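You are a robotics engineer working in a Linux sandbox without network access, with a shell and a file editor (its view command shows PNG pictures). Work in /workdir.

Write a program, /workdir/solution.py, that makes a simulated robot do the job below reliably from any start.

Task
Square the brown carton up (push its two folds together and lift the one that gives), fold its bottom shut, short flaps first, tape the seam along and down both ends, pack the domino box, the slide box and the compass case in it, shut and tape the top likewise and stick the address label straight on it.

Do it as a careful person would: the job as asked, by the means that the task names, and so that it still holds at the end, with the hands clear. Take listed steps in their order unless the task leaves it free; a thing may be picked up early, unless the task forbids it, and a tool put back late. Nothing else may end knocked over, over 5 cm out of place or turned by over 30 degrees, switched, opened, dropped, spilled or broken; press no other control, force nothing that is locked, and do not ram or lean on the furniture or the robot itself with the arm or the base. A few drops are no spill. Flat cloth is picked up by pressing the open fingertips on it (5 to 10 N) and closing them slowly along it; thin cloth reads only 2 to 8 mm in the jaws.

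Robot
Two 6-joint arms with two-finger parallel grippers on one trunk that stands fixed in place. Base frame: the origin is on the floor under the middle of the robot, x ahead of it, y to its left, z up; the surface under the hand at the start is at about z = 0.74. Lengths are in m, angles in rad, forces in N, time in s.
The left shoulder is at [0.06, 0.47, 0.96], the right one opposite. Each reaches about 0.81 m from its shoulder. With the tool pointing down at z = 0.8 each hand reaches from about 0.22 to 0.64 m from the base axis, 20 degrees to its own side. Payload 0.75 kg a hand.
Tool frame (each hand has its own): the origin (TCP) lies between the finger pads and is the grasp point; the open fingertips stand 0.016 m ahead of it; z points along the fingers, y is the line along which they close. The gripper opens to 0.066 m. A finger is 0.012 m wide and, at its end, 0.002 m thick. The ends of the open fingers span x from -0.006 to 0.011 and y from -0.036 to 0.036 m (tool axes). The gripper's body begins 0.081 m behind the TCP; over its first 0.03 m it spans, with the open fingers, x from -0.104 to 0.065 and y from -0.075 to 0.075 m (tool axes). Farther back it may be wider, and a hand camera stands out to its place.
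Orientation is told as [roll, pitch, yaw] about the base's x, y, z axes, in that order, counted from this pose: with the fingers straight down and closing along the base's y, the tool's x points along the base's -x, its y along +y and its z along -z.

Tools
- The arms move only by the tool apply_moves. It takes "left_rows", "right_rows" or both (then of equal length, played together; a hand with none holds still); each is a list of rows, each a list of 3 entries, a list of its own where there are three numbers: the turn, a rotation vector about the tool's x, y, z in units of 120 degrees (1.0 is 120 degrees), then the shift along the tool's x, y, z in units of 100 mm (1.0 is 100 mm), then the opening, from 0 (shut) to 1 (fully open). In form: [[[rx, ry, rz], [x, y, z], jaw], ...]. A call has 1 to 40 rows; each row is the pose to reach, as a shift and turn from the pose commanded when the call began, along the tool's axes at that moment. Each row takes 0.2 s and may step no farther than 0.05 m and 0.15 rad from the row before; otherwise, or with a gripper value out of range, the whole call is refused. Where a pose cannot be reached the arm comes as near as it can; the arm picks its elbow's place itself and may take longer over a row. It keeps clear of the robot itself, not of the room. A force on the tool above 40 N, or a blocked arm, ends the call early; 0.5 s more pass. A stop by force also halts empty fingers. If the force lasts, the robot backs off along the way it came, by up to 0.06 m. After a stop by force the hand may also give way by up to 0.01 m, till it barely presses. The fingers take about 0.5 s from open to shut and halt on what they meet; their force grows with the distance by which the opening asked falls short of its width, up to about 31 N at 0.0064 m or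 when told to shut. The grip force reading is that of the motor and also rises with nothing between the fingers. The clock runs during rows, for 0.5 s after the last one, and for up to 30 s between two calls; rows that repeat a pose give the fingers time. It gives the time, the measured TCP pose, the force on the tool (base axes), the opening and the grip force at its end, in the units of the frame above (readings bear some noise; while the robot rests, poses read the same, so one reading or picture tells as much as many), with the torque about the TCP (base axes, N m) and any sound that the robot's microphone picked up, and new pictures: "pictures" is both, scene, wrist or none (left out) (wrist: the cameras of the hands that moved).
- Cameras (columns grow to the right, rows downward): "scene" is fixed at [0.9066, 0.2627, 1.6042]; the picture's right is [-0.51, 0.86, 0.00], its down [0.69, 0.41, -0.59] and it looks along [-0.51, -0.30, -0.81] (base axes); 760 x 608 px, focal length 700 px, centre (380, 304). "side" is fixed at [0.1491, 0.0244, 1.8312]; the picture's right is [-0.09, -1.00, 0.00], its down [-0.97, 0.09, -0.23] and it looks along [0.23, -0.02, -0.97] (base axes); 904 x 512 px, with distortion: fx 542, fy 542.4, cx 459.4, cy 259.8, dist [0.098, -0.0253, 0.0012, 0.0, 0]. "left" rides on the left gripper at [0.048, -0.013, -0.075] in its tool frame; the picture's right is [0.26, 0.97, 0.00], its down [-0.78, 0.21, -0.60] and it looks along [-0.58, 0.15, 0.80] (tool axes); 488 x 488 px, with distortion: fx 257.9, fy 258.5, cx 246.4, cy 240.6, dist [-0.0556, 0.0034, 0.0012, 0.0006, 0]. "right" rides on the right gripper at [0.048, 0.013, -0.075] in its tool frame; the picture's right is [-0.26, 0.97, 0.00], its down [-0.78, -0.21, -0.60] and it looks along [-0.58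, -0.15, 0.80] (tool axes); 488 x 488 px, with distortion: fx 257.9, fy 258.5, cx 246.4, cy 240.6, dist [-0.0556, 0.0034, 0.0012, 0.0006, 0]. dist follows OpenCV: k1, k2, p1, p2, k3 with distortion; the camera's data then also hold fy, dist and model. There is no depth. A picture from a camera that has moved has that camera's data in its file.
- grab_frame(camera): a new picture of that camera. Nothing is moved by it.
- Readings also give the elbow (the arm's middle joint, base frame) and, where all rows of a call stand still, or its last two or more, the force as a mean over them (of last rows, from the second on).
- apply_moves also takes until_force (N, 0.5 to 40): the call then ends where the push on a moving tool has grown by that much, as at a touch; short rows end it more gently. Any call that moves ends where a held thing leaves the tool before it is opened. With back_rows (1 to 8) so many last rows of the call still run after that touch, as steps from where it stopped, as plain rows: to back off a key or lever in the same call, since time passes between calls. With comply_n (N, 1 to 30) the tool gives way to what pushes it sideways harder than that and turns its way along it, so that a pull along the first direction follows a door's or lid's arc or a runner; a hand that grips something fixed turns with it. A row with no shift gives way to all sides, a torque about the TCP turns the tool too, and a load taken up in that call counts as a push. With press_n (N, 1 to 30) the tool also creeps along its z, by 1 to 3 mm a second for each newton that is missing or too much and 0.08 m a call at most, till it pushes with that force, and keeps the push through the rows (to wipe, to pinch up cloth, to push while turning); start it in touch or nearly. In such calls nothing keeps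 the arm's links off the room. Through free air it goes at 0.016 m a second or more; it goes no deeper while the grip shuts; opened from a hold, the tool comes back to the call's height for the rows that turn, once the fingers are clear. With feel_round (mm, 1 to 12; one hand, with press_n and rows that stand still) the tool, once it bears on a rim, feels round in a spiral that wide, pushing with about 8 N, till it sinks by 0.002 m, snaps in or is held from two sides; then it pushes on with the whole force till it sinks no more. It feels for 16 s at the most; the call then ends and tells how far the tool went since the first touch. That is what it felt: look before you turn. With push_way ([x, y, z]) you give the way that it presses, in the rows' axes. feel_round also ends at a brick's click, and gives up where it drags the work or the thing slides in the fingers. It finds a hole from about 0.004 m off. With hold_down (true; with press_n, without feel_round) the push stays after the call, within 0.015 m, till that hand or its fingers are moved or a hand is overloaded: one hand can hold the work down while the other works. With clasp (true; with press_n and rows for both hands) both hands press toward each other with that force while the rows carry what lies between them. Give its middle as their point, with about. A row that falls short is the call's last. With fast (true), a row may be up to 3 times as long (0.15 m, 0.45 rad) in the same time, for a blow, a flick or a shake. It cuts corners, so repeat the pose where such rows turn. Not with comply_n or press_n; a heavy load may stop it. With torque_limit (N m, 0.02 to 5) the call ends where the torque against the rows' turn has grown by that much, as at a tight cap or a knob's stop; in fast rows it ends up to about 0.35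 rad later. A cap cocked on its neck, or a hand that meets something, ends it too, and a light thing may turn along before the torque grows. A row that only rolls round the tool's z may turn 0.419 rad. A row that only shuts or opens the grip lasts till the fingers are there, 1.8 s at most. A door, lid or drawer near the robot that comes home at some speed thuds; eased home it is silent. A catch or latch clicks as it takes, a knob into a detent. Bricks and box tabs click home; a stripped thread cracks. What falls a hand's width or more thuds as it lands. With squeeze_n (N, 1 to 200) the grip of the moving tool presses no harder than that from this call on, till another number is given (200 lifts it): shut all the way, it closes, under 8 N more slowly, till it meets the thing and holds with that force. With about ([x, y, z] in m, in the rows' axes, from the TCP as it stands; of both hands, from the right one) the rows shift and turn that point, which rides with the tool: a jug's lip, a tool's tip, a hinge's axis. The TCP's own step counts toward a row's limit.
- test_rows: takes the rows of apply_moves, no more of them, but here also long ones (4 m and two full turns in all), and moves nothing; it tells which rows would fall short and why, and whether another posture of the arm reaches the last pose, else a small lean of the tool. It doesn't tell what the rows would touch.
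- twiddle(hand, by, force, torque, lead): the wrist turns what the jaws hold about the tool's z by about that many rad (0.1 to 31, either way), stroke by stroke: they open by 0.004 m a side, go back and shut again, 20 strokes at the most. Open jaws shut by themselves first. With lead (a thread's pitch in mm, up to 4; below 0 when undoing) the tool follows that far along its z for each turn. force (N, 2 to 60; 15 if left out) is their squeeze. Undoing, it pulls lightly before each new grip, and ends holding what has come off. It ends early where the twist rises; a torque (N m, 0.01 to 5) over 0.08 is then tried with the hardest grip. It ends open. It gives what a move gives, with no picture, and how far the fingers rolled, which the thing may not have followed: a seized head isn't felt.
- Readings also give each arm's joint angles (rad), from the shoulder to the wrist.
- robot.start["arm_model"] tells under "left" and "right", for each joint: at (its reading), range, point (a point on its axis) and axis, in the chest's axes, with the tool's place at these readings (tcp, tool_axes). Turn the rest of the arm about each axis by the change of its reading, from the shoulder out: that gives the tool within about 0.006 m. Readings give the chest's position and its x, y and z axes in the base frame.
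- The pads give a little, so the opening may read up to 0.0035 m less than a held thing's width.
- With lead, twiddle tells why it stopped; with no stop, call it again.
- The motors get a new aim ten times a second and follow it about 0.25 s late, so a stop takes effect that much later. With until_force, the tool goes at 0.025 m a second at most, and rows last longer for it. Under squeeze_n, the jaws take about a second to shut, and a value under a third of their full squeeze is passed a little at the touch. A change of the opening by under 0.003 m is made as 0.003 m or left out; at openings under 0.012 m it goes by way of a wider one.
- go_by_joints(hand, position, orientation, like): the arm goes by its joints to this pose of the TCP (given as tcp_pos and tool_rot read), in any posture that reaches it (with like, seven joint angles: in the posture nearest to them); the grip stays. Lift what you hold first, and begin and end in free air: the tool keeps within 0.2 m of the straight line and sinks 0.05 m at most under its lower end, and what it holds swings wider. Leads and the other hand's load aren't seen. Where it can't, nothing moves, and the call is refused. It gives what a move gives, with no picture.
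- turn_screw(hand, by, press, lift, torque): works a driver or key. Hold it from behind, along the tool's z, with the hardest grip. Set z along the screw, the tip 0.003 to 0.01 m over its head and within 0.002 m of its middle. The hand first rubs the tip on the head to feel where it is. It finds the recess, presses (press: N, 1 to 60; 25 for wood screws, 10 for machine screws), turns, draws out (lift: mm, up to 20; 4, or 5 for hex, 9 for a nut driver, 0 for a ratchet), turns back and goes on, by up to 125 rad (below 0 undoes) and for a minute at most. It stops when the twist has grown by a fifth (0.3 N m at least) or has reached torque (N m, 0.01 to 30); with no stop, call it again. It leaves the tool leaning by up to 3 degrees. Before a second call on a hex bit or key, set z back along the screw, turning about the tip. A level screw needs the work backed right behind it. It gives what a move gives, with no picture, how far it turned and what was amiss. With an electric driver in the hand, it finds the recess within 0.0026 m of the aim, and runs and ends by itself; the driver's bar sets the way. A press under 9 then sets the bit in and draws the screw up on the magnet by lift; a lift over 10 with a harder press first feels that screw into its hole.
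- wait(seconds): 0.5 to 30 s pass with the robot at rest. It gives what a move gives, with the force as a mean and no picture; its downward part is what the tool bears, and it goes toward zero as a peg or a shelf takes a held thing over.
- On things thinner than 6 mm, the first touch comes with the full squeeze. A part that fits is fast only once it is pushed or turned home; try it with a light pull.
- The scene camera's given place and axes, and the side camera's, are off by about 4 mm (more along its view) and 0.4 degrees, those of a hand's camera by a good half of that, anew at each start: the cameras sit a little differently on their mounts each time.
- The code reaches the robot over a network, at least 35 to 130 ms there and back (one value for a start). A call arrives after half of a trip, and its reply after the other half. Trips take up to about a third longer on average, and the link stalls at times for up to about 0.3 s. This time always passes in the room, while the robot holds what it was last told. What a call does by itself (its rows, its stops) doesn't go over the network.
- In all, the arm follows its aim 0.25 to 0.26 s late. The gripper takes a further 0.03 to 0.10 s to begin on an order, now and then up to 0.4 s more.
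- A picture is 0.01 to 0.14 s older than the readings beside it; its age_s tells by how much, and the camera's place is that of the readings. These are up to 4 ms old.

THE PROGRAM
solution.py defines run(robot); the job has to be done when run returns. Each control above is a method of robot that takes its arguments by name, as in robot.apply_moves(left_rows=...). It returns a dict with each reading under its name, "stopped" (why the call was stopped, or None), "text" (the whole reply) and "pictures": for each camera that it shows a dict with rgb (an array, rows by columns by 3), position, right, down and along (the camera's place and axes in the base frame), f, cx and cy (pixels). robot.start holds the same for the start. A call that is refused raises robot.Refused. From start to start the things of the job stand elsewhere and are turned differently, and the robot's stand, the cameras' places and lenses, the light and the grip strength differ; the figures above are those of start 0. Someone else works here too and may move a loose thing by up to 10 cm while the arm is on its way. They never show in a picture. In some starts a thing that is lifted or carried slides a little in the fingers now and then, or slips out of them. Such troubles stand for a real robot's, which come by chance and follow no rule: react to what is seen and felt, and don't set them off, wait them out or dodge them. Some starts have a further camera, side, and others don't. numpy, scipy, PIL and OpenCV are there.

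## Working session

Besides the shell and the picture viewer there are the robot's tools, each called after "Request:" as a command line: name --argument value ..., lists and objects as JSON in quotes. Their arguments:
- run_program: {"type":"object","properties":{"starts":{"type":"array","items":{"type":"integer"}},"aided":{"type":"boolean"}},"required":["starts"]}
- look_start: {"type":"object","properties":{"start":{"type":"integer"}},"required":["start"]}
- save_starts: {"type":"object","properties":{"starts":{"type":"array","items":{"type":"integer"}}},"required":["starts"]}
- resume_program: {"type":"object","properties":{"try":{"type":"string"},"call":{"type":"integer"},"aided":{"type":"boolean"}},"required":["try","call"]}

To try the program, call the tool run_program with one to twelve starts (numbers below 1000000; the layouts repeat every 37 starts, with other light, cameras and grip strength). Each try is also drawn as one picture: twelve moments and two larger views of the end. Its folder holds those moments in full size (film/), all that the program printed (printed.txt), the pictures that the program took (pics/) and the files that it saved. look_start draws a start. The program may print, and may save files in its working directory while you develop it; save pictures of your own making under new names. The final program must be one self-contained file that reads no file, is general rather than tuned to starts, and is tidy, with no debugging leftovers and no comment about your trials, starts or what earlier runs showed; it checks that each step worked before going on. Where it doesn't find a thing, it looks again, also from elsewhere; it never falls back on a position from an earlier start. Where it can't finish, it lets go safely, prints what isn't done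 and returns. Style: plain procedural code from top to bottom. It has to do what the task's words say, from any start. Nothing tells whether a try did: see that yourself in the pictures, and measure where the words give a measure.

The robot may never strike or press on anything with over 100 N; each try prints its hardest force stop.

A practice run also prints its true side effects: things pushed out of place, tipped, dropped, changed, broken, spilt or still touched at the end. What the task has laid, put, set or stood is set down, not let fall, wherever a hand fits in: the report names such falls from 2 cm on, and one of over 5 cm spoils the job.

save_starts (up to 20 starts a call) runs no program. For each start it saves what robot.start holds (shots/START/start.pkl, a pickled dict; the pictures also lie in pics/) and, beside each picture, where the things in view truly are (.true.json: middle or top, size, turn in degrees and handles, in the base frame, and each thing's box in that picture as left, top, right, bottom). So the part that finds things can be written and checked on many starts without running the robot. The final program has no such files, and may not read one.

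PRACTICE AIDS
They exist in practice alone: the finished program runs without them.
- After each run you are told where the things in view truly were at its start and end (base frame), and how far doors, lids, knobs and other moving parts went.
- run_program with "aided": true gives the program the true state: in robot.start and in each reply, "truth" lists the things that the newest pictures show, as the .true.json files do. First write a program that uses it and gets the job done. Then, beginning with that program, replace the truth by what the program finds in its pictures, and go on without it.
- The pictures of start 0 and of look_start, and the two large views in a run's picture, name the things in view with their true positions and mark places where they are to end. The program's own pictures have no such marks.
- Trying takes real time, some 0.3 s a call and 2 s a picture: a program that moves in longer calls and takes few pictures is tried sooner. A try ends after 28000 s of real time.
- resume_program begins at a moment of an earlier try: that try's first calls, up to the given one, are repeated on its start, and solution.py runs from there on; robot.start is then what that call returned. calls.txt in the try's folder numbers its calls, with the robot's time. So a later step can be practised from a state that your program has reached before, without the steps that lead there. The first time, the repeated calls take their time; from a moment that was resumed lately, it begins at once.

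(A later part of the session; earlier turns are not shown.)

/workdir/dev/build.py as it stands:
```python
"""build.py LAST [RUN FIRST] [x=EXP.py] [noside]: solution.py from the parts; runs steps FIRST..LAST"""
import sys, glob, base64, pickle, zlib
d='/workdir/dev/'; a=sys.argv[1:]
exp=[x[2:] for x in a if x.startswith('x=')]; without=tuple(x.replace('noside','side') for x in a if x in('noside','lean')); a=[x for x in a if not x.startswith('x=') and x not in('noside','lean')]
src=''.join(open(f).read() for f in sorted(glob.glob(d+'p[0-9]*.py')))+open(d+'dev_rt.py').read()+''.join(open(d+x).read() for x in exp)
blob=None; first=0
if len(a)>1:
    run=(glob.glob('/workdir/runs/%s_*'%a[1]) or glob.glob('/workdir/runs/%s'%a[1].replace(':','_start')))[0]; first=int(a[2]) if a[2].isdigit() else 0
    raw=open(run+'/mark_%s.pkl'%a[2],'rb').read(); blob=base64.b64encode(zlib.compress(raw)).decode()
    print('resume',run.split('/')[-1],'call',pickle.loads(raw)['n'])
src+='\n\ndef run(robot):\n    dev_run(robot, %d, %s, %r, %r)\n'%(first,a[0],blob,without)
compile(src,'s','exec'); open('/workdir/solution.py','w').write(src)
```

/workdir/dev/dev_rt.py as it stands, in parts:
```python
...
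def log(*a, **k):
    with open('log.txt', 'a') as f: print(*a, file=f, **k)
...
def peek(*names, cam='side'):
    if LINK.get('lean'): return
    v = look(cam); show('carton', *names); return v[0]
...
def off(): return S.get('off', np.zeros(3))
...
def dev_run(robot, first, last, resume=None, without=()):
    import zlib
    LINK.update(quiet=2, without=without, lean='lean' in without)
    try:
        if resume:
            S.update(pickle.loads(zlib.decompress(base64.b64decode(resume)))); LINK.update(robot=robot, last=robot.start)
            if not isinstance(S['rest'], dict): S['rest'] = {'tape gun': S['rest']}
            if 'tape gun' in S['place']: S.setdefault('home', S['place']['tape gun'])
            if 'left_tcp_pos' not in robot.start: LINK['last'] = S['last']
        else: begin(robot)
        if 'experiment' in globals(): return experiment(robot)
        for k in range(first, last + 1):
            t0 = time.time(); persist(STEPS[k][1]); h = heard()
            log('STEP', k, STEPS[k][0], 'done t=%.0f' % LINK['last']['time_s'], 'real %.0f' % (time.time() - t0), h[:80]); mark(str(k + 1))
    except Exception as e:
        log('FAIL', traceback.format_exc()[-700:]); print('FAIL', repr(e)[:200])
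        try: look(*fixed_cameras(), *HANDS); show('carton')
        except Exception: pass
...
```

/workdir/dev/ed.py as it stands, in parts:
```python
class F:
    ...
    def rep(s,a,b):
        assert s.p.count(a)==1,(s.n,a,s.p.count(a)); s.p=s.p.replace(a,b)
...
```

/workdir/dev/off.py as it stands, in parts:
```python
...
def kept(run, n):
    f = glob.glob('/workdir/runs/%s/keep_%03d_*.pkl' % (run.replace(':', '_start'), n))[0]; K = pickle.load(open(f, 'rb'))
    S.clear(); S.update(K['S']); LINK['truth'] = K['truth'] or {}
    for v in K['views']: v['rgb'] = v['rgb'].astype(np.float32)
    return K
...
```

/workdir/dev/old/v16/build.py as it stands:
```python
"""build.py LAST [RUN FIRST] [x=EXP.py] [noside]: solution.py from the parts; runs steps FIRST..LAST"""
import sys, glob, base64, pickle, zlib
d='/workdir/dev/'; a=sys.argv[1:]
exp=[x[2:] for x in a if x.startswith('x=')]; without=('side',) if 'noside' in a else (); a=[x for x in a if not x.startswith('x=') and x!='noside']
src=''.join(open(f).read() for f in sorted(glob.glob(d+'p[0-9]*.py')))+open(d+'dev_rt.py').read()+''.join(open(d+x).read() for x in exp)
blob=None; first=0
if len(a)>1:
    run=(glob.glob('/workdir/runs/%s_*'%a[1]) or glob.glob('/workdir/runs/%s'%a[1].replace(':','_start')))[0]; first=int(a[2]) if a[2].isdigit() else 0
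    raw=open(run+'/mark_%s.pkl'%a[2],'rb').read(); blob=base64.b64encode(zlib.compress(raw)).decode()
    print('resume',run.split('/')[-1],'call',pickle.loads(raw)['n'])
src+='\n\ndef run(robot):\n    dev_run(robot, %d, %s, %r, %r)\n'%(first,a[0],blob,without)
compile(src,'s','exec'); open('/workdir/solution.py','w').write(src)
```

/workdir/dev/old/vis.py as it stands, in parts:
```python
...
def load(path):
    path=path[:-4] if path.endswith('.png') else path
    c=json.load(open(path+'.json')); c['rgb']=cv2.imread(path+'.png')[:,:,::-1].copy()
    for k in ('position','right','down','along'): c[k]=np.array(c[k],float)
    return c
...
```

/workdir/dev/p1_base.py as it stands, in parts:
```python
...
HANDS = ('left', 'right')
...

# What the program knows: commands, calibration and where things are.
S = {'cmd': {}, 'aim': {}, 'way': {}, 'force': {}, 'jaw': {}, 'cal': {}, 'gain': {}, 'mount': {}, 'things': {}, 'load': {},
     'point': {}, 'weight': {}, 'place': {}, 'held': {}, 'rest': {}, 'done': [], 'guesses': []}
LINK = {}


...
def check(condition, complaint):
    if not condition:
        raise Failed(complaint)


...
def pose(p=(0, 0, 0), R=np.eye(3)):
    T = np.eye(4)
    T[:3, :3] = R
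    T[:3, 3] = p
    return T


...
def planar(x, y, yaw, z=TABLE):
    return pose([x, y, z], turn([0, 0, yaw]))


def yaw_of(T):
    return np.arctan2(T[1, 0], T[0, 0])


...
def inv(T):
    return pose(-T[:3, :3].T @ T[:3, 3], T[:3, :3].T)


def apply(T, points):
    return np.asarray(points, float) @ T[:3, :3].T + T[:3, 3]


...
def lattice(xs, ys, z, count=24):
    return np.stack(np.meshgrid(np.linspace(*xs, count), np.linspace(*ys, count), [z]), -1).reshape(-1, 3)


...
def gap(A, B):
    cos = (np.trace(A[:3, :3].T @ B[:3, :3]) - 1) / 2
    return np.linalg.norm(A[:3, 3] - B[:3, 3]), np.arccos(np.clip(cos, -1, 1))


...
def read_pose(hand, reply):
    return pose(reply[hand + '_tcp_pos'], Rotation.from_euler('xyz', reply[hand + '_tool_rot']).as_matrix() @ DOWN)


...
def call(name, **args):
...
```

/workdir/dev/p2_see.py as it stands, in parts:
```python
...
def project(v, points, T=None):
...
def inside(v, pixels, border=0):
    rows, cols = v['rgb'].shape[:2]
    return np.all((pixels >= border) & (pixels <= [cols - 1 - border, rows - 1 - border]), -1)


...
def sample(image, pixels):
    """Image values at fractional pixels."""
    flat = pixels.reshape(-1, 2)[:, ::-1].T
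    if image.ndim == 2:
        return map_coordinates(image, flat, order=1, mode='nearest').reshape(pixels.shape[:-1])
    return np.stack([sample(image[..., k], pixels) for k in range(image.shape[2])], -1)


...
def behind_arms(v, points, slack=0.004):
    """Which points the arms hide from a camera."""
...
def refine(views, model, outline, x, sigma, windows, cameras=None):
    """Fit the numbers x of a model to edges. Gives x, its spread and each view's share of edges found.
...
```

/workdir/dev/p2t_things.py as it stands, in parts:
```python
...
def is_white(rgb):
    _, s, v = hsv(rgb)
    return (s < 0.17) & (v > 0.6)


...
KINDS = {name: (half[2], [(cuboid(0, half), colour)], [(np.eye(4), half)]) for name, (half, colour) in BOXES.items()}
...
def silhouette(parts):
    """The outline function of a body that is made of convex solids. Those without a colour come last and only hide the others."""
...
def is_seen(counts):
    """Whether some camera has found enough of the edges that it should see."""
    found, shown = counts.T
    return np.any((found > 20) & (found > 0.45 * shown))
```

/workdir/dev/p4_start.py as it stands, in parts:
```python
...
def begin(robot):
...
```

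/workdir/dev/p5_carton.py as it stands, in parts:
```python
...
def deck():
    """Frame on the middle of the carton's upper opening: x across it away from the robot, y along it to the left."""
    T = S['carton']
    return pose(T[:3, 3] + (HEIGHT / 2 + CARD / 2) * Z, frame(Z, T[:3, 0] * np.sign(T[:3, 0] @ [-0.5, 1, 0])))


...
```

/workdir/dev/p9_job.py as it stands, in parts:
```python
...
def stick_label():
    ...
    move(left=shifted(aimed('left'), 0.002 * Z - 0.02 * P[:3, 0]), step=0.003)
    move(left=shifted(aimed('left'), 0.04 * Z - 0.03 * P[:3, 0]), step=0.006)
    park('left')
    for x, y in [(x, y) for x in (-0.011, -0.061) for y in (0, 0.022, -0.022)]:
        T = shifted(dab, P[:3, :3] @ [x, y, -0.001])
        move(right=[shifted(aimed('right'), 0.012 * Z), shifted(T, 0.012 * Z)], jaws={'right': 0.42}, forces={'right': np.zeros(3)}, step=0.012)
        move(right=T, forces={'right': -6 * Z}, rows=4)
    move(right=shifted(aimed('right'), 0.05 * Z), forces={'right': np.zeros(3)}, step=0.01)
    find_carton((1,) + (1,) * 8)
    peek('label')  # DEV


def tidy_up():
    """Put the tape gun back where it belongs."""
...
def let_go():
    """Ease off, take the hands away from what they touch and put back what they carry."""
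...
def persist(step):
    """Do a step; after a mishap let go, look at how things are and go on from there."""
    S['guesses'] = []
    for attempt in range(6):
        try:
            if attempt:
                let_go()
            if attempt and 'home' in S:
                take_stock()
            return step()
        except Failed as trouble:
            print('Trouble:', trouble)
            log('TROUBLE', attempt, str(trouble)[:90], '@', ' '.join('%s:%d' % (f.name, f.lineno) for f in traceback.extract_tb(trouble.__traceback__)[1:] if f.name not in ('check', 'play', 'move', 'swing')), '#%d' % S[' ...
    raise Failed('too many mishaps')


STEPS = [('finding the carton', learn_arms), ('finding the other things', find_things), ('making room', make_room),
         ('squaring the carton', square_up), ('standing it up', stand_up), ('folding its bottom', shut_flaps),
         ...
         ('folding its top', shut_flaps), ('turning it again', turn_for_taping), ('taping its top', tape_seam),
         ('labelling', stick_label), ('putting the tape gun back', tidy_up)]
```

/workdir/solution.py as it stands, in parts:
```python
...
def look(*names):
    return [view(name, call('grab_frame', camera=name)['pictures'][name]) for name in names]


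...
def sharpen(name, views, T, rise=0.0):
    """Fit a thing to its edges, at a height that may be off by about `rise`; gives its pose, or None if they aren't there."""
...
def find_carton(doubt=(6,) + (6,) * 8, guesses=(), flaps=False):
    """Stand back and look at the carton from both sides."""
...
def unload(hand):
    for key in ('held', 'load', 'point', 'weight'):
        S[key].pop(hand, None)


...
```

```bash
cd /workdir/dev; sed -n 110,376p p2_see.py
```

```text
    parts = [[x, side * (opening / 2 + y), z, r] for side in (-1, 1) for x, y, z, r in (
        (0.002, 0.002, 0.011, 0.006), (0.002, 0.005, 0, 0.010), (0.002, 0.008, -0.014, 0.014),
        (0.002, 0.012, -0.031, 0.019), (-0.012, 0.016, -0.052, 0.017), (0.014, 0.016, -0.052, 0.017),
        (0, 0.016, -0.07, 0.02))]
    parts += [[x, y, -0.089, 0.018] for x in (-0.017, 0.017) for y in (-0.062, -0.035, 0, 0.035, 0.062)]
    parts += [[0.054, 0.013 * SIGN[hand], -0.081, 0.013], [-0.084, 0, -0.117, 0.029], [-0.045, 0, -0.12, 0.018],
              [0, 0, -0.12, 0.032], [0, 0, -0.155, 0.036], [0, 0, -0.195, 0.04]]
    parts = np.array(parts)
    fore = apply(F[2], [[0, 0, z] for z in np.arange(0, 0.28, 0.034)])
    upper = apply(F[1], [[0, 0, z] for z in np.arange(0, 0.31, 0.05)])
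    return np.vstack([apply(F[5], parts[:, :3]), fore, upper]), np.r_[parts[:, 3], [0.038] * 9, [0.045] * 7]


def behind_arms(v, points, slack=0.004):
    """Which points the arms hide from a camera."""
    eye = v['T'][:3, 3]
    d = points - eye
    far = np.linalg.norm(d, axis=1)
    hidden = np.zeros(len(points), bool)
    for hand in HANDS:
        centres, radii = arm_balls(hand, v['q'][hand], v['width'][hand])
        if hand == v['name']:
            centres, radii = centres[:14], radii[:14] - slack
        along = (d / far[:, None]) @ (centres - eye).T
        off = np.sum((centres - eye) ** 2, 1) - along ** 2
        hidden |= np.any((along > 0) & (along < far[:, None]) & (off < (radii + slack) ** 2), 1)
    return hidden


def hits(eye, points, poses, halves):
    """For the ray to each point and each block: at what share of the way it enters (inf if never)."""
    R = poses[:, :3, :3]
    o = np.einsum('bi,bij->bj', eye - poses[:, :3, 3], R)
    d = np.einsum('ni,bij->nbj', points - eye, R) + 1e-12
    a, b = (-halves - o) / d, (halves - o) / d
    enter, leave = np.minimum(a, b).max(2), np.maximum(a, b).min(2)
    return np.where((enter < leave) & (enter > 0), enter, np.inf)


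def block_corners(poses, halves):
    signs = np.array([[i, j, k] for i in (-1, 1) for j in (-1, 1) for k in (-1, 1)])
    return np.array([apply(T, signs * half) for T, half in zip(poses, halves)])


def level_map(v, image, centre, reach, z, cell):
    """An image resampled on a level plane; zero where the camera doesn't see it."""
    ticks = np.arange(-round(reach / cell), round(reach / cell) + 1) * cell
    points = np.stack(np.broadcast_arrays(centre[0] + ticks[None], centre[1] + ticks[:, None], z), -1)
    pixels = project(v, points).astype(np.float32)
    return cv2.remap(image.astype(np.float32), pixels[..., 0], pixels[..., 1], cv2.INTER_LINEAR)


def colour_votes(v, colour):
    """Per pixel: 1 for the colour, -1 for another, 0 where the robot is."""
    rgb = cv2.GaussianBlur(v['rgb'], (0, 0), 1.0)
    votes = np.where(colour(rgb), 1.0, -1.0)
    arms = np.zeros(votes.shape, np.uint8)
    for hand in HANDS:
        centres, radii = arm_balls(hand, v['q'][hand], v['width'][hand])
        depths = (centres - v['T'][:3, 3]) @ v['T'][:3, 2]
        for pixel, radius, depth in zip(project(v, centres), radii, depths):
            if depth > 0.02 and np.abs(pixel).max() < 3000:
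                cv2.circle(arms, tuple(pixel.astype(int).tolist()), int((radius + 0.012) / depth * v['f'][0]), 1, -1)
    _, s, value = hsv(rgb)
    votes[(arms > 0) & ((s < 0.22) | (value < 0.3)) & ((votes < 0) | is_robot(rgb))] = 0
    return votes


def search(layers, centre, reach, yaws, cell=0.004):
    """Best place on the table for a shape: x, y, yaw, match. A layer is a view, its votes and solids about the shape's foot."""
    half = int(1.5 * max(np.abs(solid).max() for *_, solids in layers for solid in solids) / cell) + 10
    levels = [TABLE + np.mean([solid[:, 2].mean() for solid in solids]) for *_, solids in layers]
    maps = [level_map(v, votes, centre, reach + half * cell, z, cell) for (v, votes, _), z in zip(layers, levels)]
    best = (0, 0, 0, -np.inf)
    for yaw in yaws:
        score = 0
        for (v, _, solids), z, seen in zip(layers, levels, maps):
            eye, mask = v['T'][:3, 3], np.zeros((2 * half + 1,) * 2, np.uint8)
            for solid in solids:
                d = apply(planar(*centre[:2], yaw), solid) - eye
                flat = (eye + d * (z - eye[2]) / np.minimum(d[:, 2:], -0.01))[:, :2] - centre[:2]
                hull = cv2.convexHull(np.round((flat / cell + half) * 8).astype(np.int32))
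                cv2.fillConvexPoly(mask, hull, 1, shift=3)
            halo = cv2.dilate(mask, np.ones((9, 9), np.uint8)) - mask
            template = mask / max(1, mask.sum()) - 0.6 * halo / max(1, halo.sum())
            score = score + cv2.matchTemplate(seen, template.astype(np.float32), cv2.TM_CCORR) / (1.6 * len(layers))
        row, col = np.unravel_index(np.argmax(score), score.shape)
        if score[row, col] > best[3]:
            middle = (len(score) - 1) / 2
            best = (centre[0] + (col - middle) * cell, centre[1] + (row - middle) * cell, yaw, score[row, col])
    return best


def find_edges(v, points, outward, along, colour, window):
    """Near each projected edge point, the step out of the colour: pixel, normal, found, could be seen."""
    if 'soft' not in v:
        v['soft'] = cv2.GaussianBlur(v['rgb'].astype(np.float32), (0, 0), 0.8)
    pixels = project(v, points)
    t = project(v, points + 1e-3 * along) - pixels
    n = t[:, ::-1] * [1, -1] / (np.linalg.norm(t, axis=1)[:, None] + 1e-9)
    n *= np.where(np.sum(n * (project(v, points + 1e-3 * outward) - pixels), 1) < 0, -1, 1)[:, None]
    offsets = np.arange(-2 * window - 6, 2 * window + 7) / 2
    line = pixels[:, None] + offsets[:, None] * n[:, None]
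    profile = sample(v['soft'], line)
    own, robot, shown = colour(profile), is_robot(profile), inside(v, line, 1)
    a, b = profile[:, 4:-8], profile[:, 8:-4]
    step = np.linalg.norm(a - b, axis=2) / (np.linalg.norm(a + b, axis=2) / 2 + 60)
    valid = own[:, :-12] & shown[:, :-12] & shown[:, 12:] & ~(robot[:, 12:] & (window > 5))
    score = step * valid * np.where(own[:, 12:], 0.7 if colour is is_card else 0.15, 1) * np.exp(-0.5 * (offsets[6:-6] / window) ** 2)
    k = np.clip(score.argmax(1), 1, score.shape[1] - 2)
    low, top, high = (step[np.arange(len(k)), k + i] for i in (-1, 0, 1))
    found = (score[np.arange(len(k)), k] > 0.035) & (top >= 0.97 * low) & (top >= 0.97 * high)
    fine = np.clip((high - low) / (2 * np.maximum(2 * top - low - high, 1e-6)), -1, 1)
    middle = len(offsets) // 2
    return pixels + (offsets[6:-6][k] + fine / 2)[:, None] * n, n, found, shown[:, middle] & ~robot[:, middle - 6]


def refine(views, model, outline, x, sigma, windows, cameras=None):
    """Fit the numbers x of a model to edges. Gives x, its spread and each view's share of edges found.

    model(x) gives the poses of its bodies, outline(poses, view, window) the edge points to look for.
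    """
    x, start, free = np.array(x, float), np.array(x, float), np.flatnonzero(sigma)
    sigma = np.asarray(sigma, float)[free]
    cameras = cameras or (lambda _: [v['T'] for v in views])
    for window in windows:
        poses, matches = model(x), []
        for v, T in zip(views, cameras(x)):
            v['T'] = T
            body, local, outward, along, colour = outline(poses, v, window)
            points, outward, along = (np.einsum('nij,nj->ni', poses[body, :3, :3], a) for a in (local, outward, along))
            pixels, n, found, shown = find_edges(v, points + poses[body, :3, 3], outward, along, colour, window)
            matches.append((body[found], np.c_[local, np.ones(len(local))][found], pixels[found], n[found], shown.sum()))

        def misses(x):
            poses = model(x)
            return [np.sum((project(v, np.einsum('nij,nj->ni', poses[body, :3], local), T) - pixels) * n, 1)
                    for v, T, (body, local, pixels, n, _) in zip(views, cameras(x), matches)]

        r = np.concatenate(misses(x))
        J = np.column_stack([(np.concatenate(misses(x + 1e-5 * np.eye(len(x))[j])) - r) / 1e-5 for j in free]) * sigma
        now, change = (x - start)[free] / sigma, np.zeros(len(free))
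        for scale in np.geomspace(window, max(0.7, window / 6), 8):
            w = 0.5 / (1 + ((r + J @ change) / scale) ** 2) ** 2 / max(1.0, scale)
            H = J.T @ (w[:, None] * J) + np.eye(len(free))
            change = -np.linalg.solve(H, J.T @ (w * r) + now)
        x[free] += change * sigma
    spread = np.zeros(len(x))
    spread[free] = np.sqrt(np.diag(np.linalg.inv(H))) * sigma
    counts = np.array([[np.sum(np.abs(r) < 1.5), match[4]] for r, match in zip(misses(x), matches)])
    for v, T in zip(views, cameras(x)):
        v['T'] = T
    return x, spread, counts


def face_edges(poses, halves, v, faces, spacing):
    """Points along the rims of faces (block, axis, side) that the camera sees, and whether a block lies beyond."""
    body, local, outward, along = [], [], [], []
    for b, axis, side in faces:
        for k in range(3):
            if k != axis:
                m = 3 - k - axis
                count = max(2, int(2 * halves[b, m] / spacing))
                for s in (-1, 1):
                    p = np.zeros((count, 3))
                    p[:, axis], p[:, k] = side * halves[b, axis], s * halves[b, k]
                    p[:, m] = np.linspace(-1, 1, count) * (halves[b, m] - 0.005)
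                    body += [b] * count
                    local.append(p)
                    outward += [s * np.eye(3)[k]] * count
                    along += [np.eye(3)[m]] * count
    body, local, outward, along = np.array(body), np.vstack(local), np.array(outward), np.array(along)
    eye = v['T'][:3, 3]
    points, inner, outer = (np.einsum('nij,nj->ni', poses[body, :3, :3], local + d * outward) + poses[body, :3, 3]
                            for d in (0, -0.003, 0.007))
    keep = inside(v, project(v, points), 2) & ((points - eye) @ v['T'][:3, 2] > 0.02) & ~behind_arms(v, points)
    keep &= (hits(eye, inner, poses, halves).min(1) > 0.995) & (hits(eye, points, poses, halves * 0.98).min(1) > 0.98)
    beyond = hits(eye, outer, poses, halves)
    return body[keep], local[keep], outward[keep], along[keep], beyond[keep]


# -------------------------------------------------------------- the carton

LENGTH, BREADTH, HEIGHT, CARD, FLAP = 0.2205, 0.150, 0.096, 0.0035, 0.0755
# The carton's x runs along its long walls, its z toward its bottom. The walls are front (-y), right,
# back and left. Its shape is the angle of its corners, then the inward angles of the four bottom
# flaps and the four top flaps.
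FLAT = np.r_[np.radians(2), np.zeros(8)]
ON_FRONT = np.column_stack([X, Z, -Y])
PLATES = np.array([[LENGTH / 2, HEIGHT / 2, CARD / 2], [BREADTH / 2, HEIGHT / 2 - CARD, CARD / 2]] * 2
                  + [[LENGTH / 2 - 0.003, FLAP / 2, CARD / 2], [BREADTH / 2 - 0.003, FLAP / 2, CARD / 2]] * 4)


def plates(T, shape):
    """Poses of the four walls and eight flaps; each has its z outward and its y toward the bottom."""
    slant = np.array([np.cos(shape[0]), np.sin(shape[0]), 0])
    runs = [X, slant, -X, -slant]
    middles = [-slant * BREADTH / 2, X * LENGTH / 2, slant * BREADTH / 2, -X * LENGTH / 2]
    out = []
    for run, middle in zip(runs, middles):
        normal = np.array([run[1], -run[0], 0])
        out.append(T @ pose(middle + normal * CARD / 2, np.column_stack([run, Z, normal])))
    for k, angle in enumerate(shape[1:]):
        end = 1 if k < 4 else -1
        hinge = pose([0, end * PLATES[k % 4, 1], 0], turn([-end * angle, 0, 0]))
        out.append(out[k % 4] @ hinge @ pose([0, end * FLAP / 2, 0]))
    return np.array(out)


def carton_outline(poses, v, window):
    """Edges of the carton to look for: at first only its outline, later also the clear edges within."""
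    eye = v['T'][:3, 3]
    facing = np.einsum('bi,bi->b', eye - poses[:, :3, 3], poses[:, :3, 2])
    facing /= np.linalg.norm(eye - poses[:, :3, 3], axis=1)
    faces = [(b, 2, np.sign(f)) for b, f in enumerate(facing) if abs(f) > 0.12]
    body, local, outward, along, beyond = face_edges(poses, PLATES, v, faces, 0.012)
    keep = np.isinf(beyond.min(1))
    if window <= 5:
        other = poses[beyond.argmin(1), :3, 2]
        hinged = np.where(body < 4, outward[:, 0] == 0, outward[:, 1] * np.where(body < 8, 1, -1) < 0)
        creased = np.abs(np.sum(other * poses[body, :3, 2], 1)) < 0.8
        keep |= creased | ((body >= 4) & ~hinged)
    return body[keep], local[keep], outward[keep], along[keep], is_card


def lying(x, y, yaw, corner):
    """The carton's pose when it lies on its front wall, with its middle over x, y."""
    return planar(x, y, yaw, TABLE + CARD + BREADTH / 2 * np.sin(corner)) @ pose(R=ON_FRONT)


def find_flat_carton(views):
    """x, y and yaw of the flat carton, with its short top panel toward the robot's left."""
    solids = block_corners(plates(lying(0, 0, 0, FLAT[0]), FLAT), PLATES) - TABLE * Z
    for v in views:
        balance([v], lattice((0.25, 0.65), (-0.5, 0.45), TABLE, 40), TABLE_COLOUR, 30)
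    layers = [(v, colour_votes(v, is_card), solids) for v in views]
    x, y, yaw, _ = search(layers, np.array([0.42, 0.0]), 0.26, np.radians(np.arange(-170, -10, 5)), 0.006)
    return search(layers, np.array([x, y]), 0.02, yaw + np.radians(np.arange(-4, 5)))


def calibrate(groups, places, windows):
    """Fit arms and cameras to groups of pictures, each of the flat carton at one place."""
    names = list(S['cal'])
    priors = [ARM_PRIOR if name in HANDS else FIXED_PRIOR for name in names]
    cuts = np.cumsum([len(prior) for prior in priors])
    views = [v for group in groups for v in group]
    for k, group in enumerate(groups):
        for v in group:
            v['group'] = k

    def model(x):
        return np.vstack([plates(lying(*place, FLAT[0]), FLAT) for place in x[cuts[-1]:].reshape(-1, 3)])

    def outline(poses, v, window):
        body, *rest = carton_outline(poses[12 * v['group']:12 * v['group'] + 12], v, window)
        return body + 12 * v['group'], *rest

    def cameras(x):
        cal = dict(zip(names, np.split(x, cuts)))
        return [camera_pose(v, cal[v['name']]) for v in views]

    start = np.r_[np.zeros(cuts[-1]), np.ravel(places)]
    x, spread, counts = refine(views, model, outline, start, np.r_[np.concatenate(priors), [0.02, 0.02, 0.05] * len(groups)],
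                               windows, cameras)
    S['cal'] = dict(zip(names, np.split(x, cuts)))
    return x[cuts[-1]:].reshape(-1, 3), spread, counts
```

```bash
cd /workdir/dev; cat off.py | head -60; ls /workdir/runs/088_start30/keep* | tail -8; tail -12 /workdir/runs/088_start30/log.txt
```

```text
"""offline loader of the solution parts"""
import glob, os, pickle, json, sys
os.chdir('/workdir/dev')
for _f in sorted(glob.glob('/workdir/dev/p[0-9]*.py')) + ['/workdir/dev/dev_rt.py']:
    exec(compile(open(_f).read(), _f, 'exec'))
def log(*a, **k):
    if VERBOSE: print(*a, **k)
VERBOSE = True
def keep(*a): pass
def mark(*a): pass
def things(s):
    T = {}
    for c in ['scene', 'side', 'left', 'right']:
        f = f'/workdir/shots/{s}/pics/000_{c}.true.json'
        if os.path.exists(f):
            for t in json.load(open(f))['things']: T[t['name']] = t
    return T
def start_views(s):
    st = pickle.load(open(f'/workdir/shots/{s}/start.pkl', 'rb')); LINK['last'] = st
    S['cal'] = {n: np.zeros(18 if n in HANDS else 6) for n in st['pictures']}
    S['gain'] = {}
    return {n: view(n, p) for n, p in st['pictures'].items()}
def starts(): return sorted(int(x) for x in os.listdir('/workdir/shots'))
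def grid(ims, cols, out='/workdir/tmp/a.png', w=None):
    if w: ims = [cv2.resize(i, (w, int(i.shape[0] * w / i.shape[1])), interpolation=cv2.INTER_AREA if w < i.shape[1] else cv2.INTER_CUBIC) for i in ims]
    ims = [np.clip(i,0,255) for i in ims]
    ims = [i if i.ndim == 3 else np.dstack([i] * 3) for i in ims]
    W = max(i.shape[1] for i in ims); rows = []
    for k in range(0, len(ims), cols):
        r = ims[k:k + cols]; H = max(i.shape[0] for i in r)
        r = [cv2.copyMakeBorder(i.astype(np.uint8), 0, H - i.shape[0], 0, W - i.shape[1], 0) for i in r] + [np.zeros((H, W, 3), np.uint8)] * (cols - len(r))
        rows.append(np.hstack(r))
    cv2.imwrite(out, np.vstack(rows)[:, :, ::-1])
def draw(v, poses, outline=None, window=3):
    im = np.clip(v['rgb'],0,255).astype(np.uint8)
    body, local, outward, along, colour = (outline or carton_outline)(poses, v, window)
    P = np.einsum('nij,nj->ni', poses[body, :3, :3], local) + poses[body, :3, 3]
    O, A = (np.einsum('nij,nj->ni', poses[body, :3, :3], a) for a in (outward, along))
    if len(P):
        px, n, found, shown = find_edges(v, P, O, A, colour, window); uv = project(v, P)
        good = found & (np.linalg.norm(px - uv, axis=1) < 1.5)
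        for p, g in zip(uv, good): cv2.circle(im, tuple(np.round(p * 8).astype(int).tolist()), 10, (0, 255, 0) if g else (255, 0, 255), -1, cv2.LINE_AA, 3)
    return im
def kept(run, n):
    f = glob.glob('/workdir/runs/%s/keep_%03d_*.pkl' % (run.replace(':', '_start'), n))[0]; K = pickle.load(open(f, 'rb'))
    S.clear(); S.update(K['S']); LINK['truth'] = K['truth'] or {}
    for v in K['views']: v['rgb'] = v['rgb'].astype(np.float32)
    return K
def crop(v, im, pts, pad=15):
    p = project(v, pts); H, W = im.shape[:2]
    c = np.clip(p, 0, [W, H]); lo, hi = c.min(0) - pad, c.max(0) + pad; m = (lo + hi) / 2; r = max(hi - lo) / 2
    x0, y0, x1, y1 = int(max(0, m[0] - r)), int(max(0, m[1] - r)), int(min(W, m[0] + r)), int(min(H, m[1] + r))
    return im[y0:y1, x0:x1]
/workdir/runs/088_start30/keep_681_gun.pkl
/workdir/runs/088_start30/keep_709_gun.pkl
/workdir/runs/088_start30/keep_723_fit.pkl
/workdir/runs/088_start30/keep_727_tape.pkl
/workdir/runs/088_start30/keep_747_label.pkl
/workdir/runs/088_start30/keep_751_fit.pkl
/workdir/runs/088_start30/keep_754_label.pkl
/workdir/runs/088_start30/keep_783_fit.pkl
  FIT [ 0.359 -0.014  0.79 ] yaw -24 89,89,90,88,87,90,90,89,87 0.43 41/145 100/190 86/171 66/159 err [ 1 -1  1] dev [1 0 2]
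     T address label [0.377, 0.023, 0.84] yaw -114.0 tilt 0 [0.839, 0.84]
     T label feeder [0.486, 0.393, 0.777] yaw -106.0 tilt 0 [0.74, 0.815]
     C [0.39, 0.059, 0.79] yaw -24.0 tilt 90 corner 89 89 bottom ?,?,?,? top 90,90,90,90
STEP 13 labelling done t=1073 real 132 
== MARK 14 784
  THING tape gun     [ 0.512 -0.282] -3 err [2.8 0.1] 1.3 spread [0.5 0.3] 71/135 155/171
  THING tape gun     [ 0.511 -0.284] -3 err [ 2.6 -1.3] 1.0 spread [0.1 0.1] 15/24 140/150 217/270
  THING tape gun     [ 0.511 -0.284] -3 err [ 2.6 -1.4] 0.9 spread [0.1 0.1] 219/270
  THING tape gun     [ 0.462 -0.249] 8 err [ 2.6 -0.8] 0.1 spread [0.1 0.1] 27/35 145/146 220/271
STEP 14 putting the tape gun back done t=1099 real 28 
== MARK 15 800
```

```bash
cd /workdir/dev; cat > /tmp/lc.py <<'E'
exec(open('/workdir/dev/off.py').read())
VERBOSE=False; ims=[]
for d in sorted(glob.glob('/workdir/runs/08[2-8]_*')):
    if not os.path.exists(d+'/mark_14.pkl'): continue
    n=pickle.load(open(d+'/mark_14.pkl','rb'))['n']
    f=[int(x.split('keep_')[1][:-8]) for x in glob.glob(d+'/keep_*_fit.pkl')]; f=max(k for k in f if k<=n)
    K=kept(d.split('/')[-1],f); views=K['views']
    spot=deck() @ pose([0.038, 0, 0.002])
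    out=[]
    for T in (spot, deck()@pose([-0.038,0,0.002])):
        pts=apply(T,lattice((-0.025,0.025),(-0.04,0.04),0,12))
        sh=[np.mean(is_white(sample(v['rgb'],project(v,pts)))&inside(v,project(v,pts))&~behind_arms(v,pts)) for v in views]
        x,spread,counts=refine(views, lambda x: (T@planar(*x,0))[None], silhouette(KINDS['label'][1][:1]), [0,0,0],[0.01,0.01,0.15],[10,5,4,3])
        out+=[np.round(sh,2),np.round(x*[1000,1000,57],0),' '.join('%d/%d'%tuple(c) for c in counts),is_seen(counts)]
    t=K['truth'].get('address label')
    print(d[-11:],*out[:5], np.round(1000*apply(inv(spot),t['centre']+off())), round((t['yaw']-np.degrees(yaw_of(spot))+90)%180-90,1))
E
python3 /tmp/lc.py
```

```text
/082_start1 [0.97 0.02 0.97 0.95] [1. 5. 0.] 39/39 8/9 94/95 48/52 True [0. 0. 0. 0.] [-0.  5. -2.] 0.6
082_start22 [0.99 0.   0.96 0.94] [2. 3. 0.] 37/42 0/0 91/96 33/76 True [0. 0. 0. 0.] [ 2.  4. -1.] 0.5
/082_start3 [0.96 0.03 0.98 0.98] [ 1.  1. -0.] 38/38 3/4 68/69 28/56 True [0. 0. 0. 0.] [ 1.  1. -1.] -0.8
/082_start7 [0.94 0.68 0.92 0.98] [1. 5. 0.] 52/52 47/47 94/96 75/76 True [0. 0. 0. 0.] [ 0.  5. -1.] -0.4
085_start14 [0.93 0.94 0.91 0.97] [0. 7. 1.] 35/35 34/35 48/50 13/31 True [0. 0. 0. 0.] [-3. 10. -2.] 0.4
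/085_start2 [0.99 0.99 0.97 0.94] [ 3.  5. -1.] 46/48 72/72 94/99 32/76 True [0. 0. 0. 0.] [ 2.  5. -1.] -1.0
085_start22 [1.   0.   0.97 0.92] [-1.  5. -1.] 35/41 0/0 92/96 42/77 True [0. 0. 0. 0.] [-0.  5. -1.] -1.2
085_start25 [1.   0.   0.94 0.96] [2. 5. 0.] 50/52 0/0 93/95 51/76 True [0. 0. 0. 0.] [ 1.  5. -1.] 0.5
085_start34 [0.98 0.08 0.97 0.99] [1. 6. 0.] 65/66 29/29 94/96 49/76 True [0. 0. 0. 0.] [-1.  5. -1.] -0.4
/085_start4 [0.97 0.88 0.92 0.94] [ 1.  4. -1.] 52/52 69/70 92/96 50/71 True [0. 0. 0. 0.] [ 1.  5. -0.] -0.7
088_start20 [0.97 0.9  0.98 0.94] [1. 6. 0.] 58/64 59/63 91/98 47/76 True [0.08 0.   0.   0.  ] [-4.  9. -2.] 0.3
088_start26 [0.9  0.01 0.91 0.87] [1. 9. 1.] 50/50 3/10 96/99 51/77 True [0. 0. 0. 0.] [-0.  6. -1.] 1.3
088_start30 [0.98 0.9  0.97 0.96] [ 1.  5. -1.] 50/51 78/79 96/99 39/76 True [0. 0. 0. 0.] [ 1.  5. -2.] -0.8
088_start33 [0.97 0.99 0.97 0.98] [ 3.  1. -0.] 44/44 47/48 66/67 47/48 True [0. 0. 0. 0.] [ 2.  1. -1.] -0.6
088_start38 [0.94 0.94 0.9  0.94] [2. 5. 1.] 52/52 52/63 89/96 43/76 True [0. 0. 0. 0.] [ 5.  5. -2.] 0.5
/088_start6 [0.98 0.95 0.94 0.97] [-2. -0.  1.] 60/60 54/60 91/94 45/78 True [0. 0. 0. 0.] [-2. -1. -1.] 0.9
/088_start8 [0.98 0.88 0.97 0.97] [-0.  2.  0.] 36/37 40/45 66/68 31/56 True [0. 0. 0. 0.] [-1.  2. -2.] 0.4
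```

```bash
cd /workdir/dev; cat > /tmp/e10.py <<'E'
from ed import F
with F('p1_base.py') as f:
    f.rep("""# What the program knows: commands, calibration and where things are.
S = {'cmd': {}, 'aim': {}, 'way': {}, 'force': {}, 'jaw': {}, 'cal': {}, 'gain': {}, 'mount': {}, 'things': {}, 'load': {},
     'point': {}, 'weight': {}, 'place': {}, 'held': {}, 'rest': {}, 'done': [], 'guesses': []}
LINK = {}
""", """# What the program knows: commands, calibration and where things are. And the robot, with what it has last told.
S, LINK = {}, {}
""")
with F('p4_start.py') as f:
    f.rep("""    LINK.update(robot=robot, last=robot.start)
    for name, picture in robot.start['pictures'].items():
        if name not in LINK.get('without', ()):  # DEV
            S['cal'][name] = np.zeros(18 if name in HANDS else 6)
""", """    LINK.update(robot=robot, last=robot.start, sounds='')
    S.clear()
    S.update({key: {} for key in ('cmd', 'aim', 'way', 'force', 'jaw', 'gain', 'mount', 'things', 'place', 'rest',
                                  'held', 'load', 'point', 'weight')}, done=[], guesses=[])
    S['cal'] = {name: np.zeros(18 if name in HANDS else 6) for name in robot.start['pictures']}
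    [S['cal'].pop(name, 0) for name in LINK.get('without', ())]  # DEV
""")
with F('dev_rt.py') as f:
    f.rep("def log(*a, **k):", "S.update({key: {} for key in ('cmd', 'aim', 'way', 'force', 'jaw', 'cal', 'gain', 'mount', 'things', 'place', 'rest', 'held', 'load', 'point', 'weight')}, done=[], guesses=[])\ndef log(*a, **k):")
with F('p9_job.py') as f:
    f.rep("""    find_carton((1,) + (1,) * 8)
    peek('label')  # DEV
""", """    find_carton((1,) + (1,) * 8)
    peek('label')  # DEV
    label = sharpen('label', look(*HANDS), deck() @ pose([0.038, 0, 0.002]))
    check(label is not None and gap(label, deck())[1] < 0.1, 'the label does not lie straight on the carton')
""")
    f.rep("        except Failed as trouble:\n            print('Trouble:', trouble)", "        except (Failed, ValueError, cv2.error) as trouble:\n            print('Trouble:', trouble)")
    f.rep("""STEPS = [(""", '''def give_up():
    """Put back what the hands carry; failing that, set it down where it is."""
    for hand in HANDS:
        try:
            let_go()
        except Failed as trouble:
            print('Trouble:', trouble)
        if hand in S['held']:
            down = read_pose(hand, LINK['last'])[2, :3] * -0.1
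            call('apply_moves', **{hand + '_rows': [[[0, 0, 0], (k * down).tolist(), 0] for k in range(1, 41)]}, until_force=8)
            call('apply_moves', **{hand + '_rows': [[[0, 0, 0], (k * down).tolist(), 1] for k in (0, 0, 0, 0, -2, -4, -6, -8)]})
            unload(hand)


STEPS = [(''')
    f.rep("""         ('labelling', stick_label), ('putting the tape gun back', tidy_up)]
""", """         ('labelling', stick_label), ('putting the tape gun back', tidy_up)]


def run(robot):
    begin(robot)
    for k, (_, step) in enumerate(STEPS):
        try:
            persist(step)
        except Failed:
            print('Not done:', ', '.join(name for name, _ in STEPS[k:]))
            give_up()
            return
    print('The carton is packed, taped and labelled.')
""")
E
PYTHONPATH=. python3 /tmp/e10.py; cat > final.py <<'E'
"""final.py: solution.py without the DEV lines"""
import glob, re, ast, builtins, symtable
out=[]
for f in sorted(glob.glob('/workdir/dev/p[0-9]*.py')):
    out+=[l for l in open(f).read().split('\n')[:-1] if not l.rstrip().endswith('# DEV')]
src=re.sub(r'\n{4,}','\n\n\n','\n'.join(out)+'\n')
tree=ast.parse(src); top=symtable.symtable(src,'s','exec')
known={s.get_name() for s in top.get_symbols() if s.is_assigned() or s.is_imported() or s.is_namespace()}|set(dir(builtins))
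used=set()
def walk(t):
    for s in t.get_symbols():
        if s.is_referenced() and (s.is_global() or t is top): used.add(s.get_name())
    for c in t.get_children(): walk(c)
walk(top)
print('undefined',used-known); print('unused',known-used-set(dir(builtins))-{'run'})
for fn in ast.walk(tree):
    if isinstance(fn,ast.FunctionDef):
        st={n.id for n in ast.walk(fn) if isinstance(n,ast.Name) and isinstance(n.ctx,ast.Store)}|{a.arg for a in fn.args.args}
        ld={n.id for n in ast.walk(fn) if isinstance(n,ast.Name) and isinstance(n.ctx,ast.Load)}
        if st-ld-{'_'}: print('unused local',fn.name,st-ld-{'_'})
open('/workdir/solution.py','w').write(src); print(len(out),'lines; longest',max(map(len,out)))
E
python3 final.py; grep -n "DEV" p*.py | grep -v "^[^:]*:[0-9]*: *\(log\|peek\|keep\|mark\|report\|gun_truth\|note_offset\|after_call\)"
```

```text
undefined set()
unused {'on_level'}
unused local enter {'mark'}
unused local learn_arms {'spread'}
unused local fit_carton {'spread'}
unused local see_gun {'spread'}
unused local put_gun {'mark'}
unused local outline {'window'}
unused local fit {'spread'}
unused local laying {'droop'}
2439 lines; longest 145
p4_start.py:11:    [S['cal'].pop(name, 0) for name in LINK.get('without', ())]  # DEV
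p9_job.py:79:    t = true_pose('label'); H = held(grasp)[0]  # DEV
```

```bash
cd /workdir/dev; python3 build.py 14 lean
```

```text
(no output)
```

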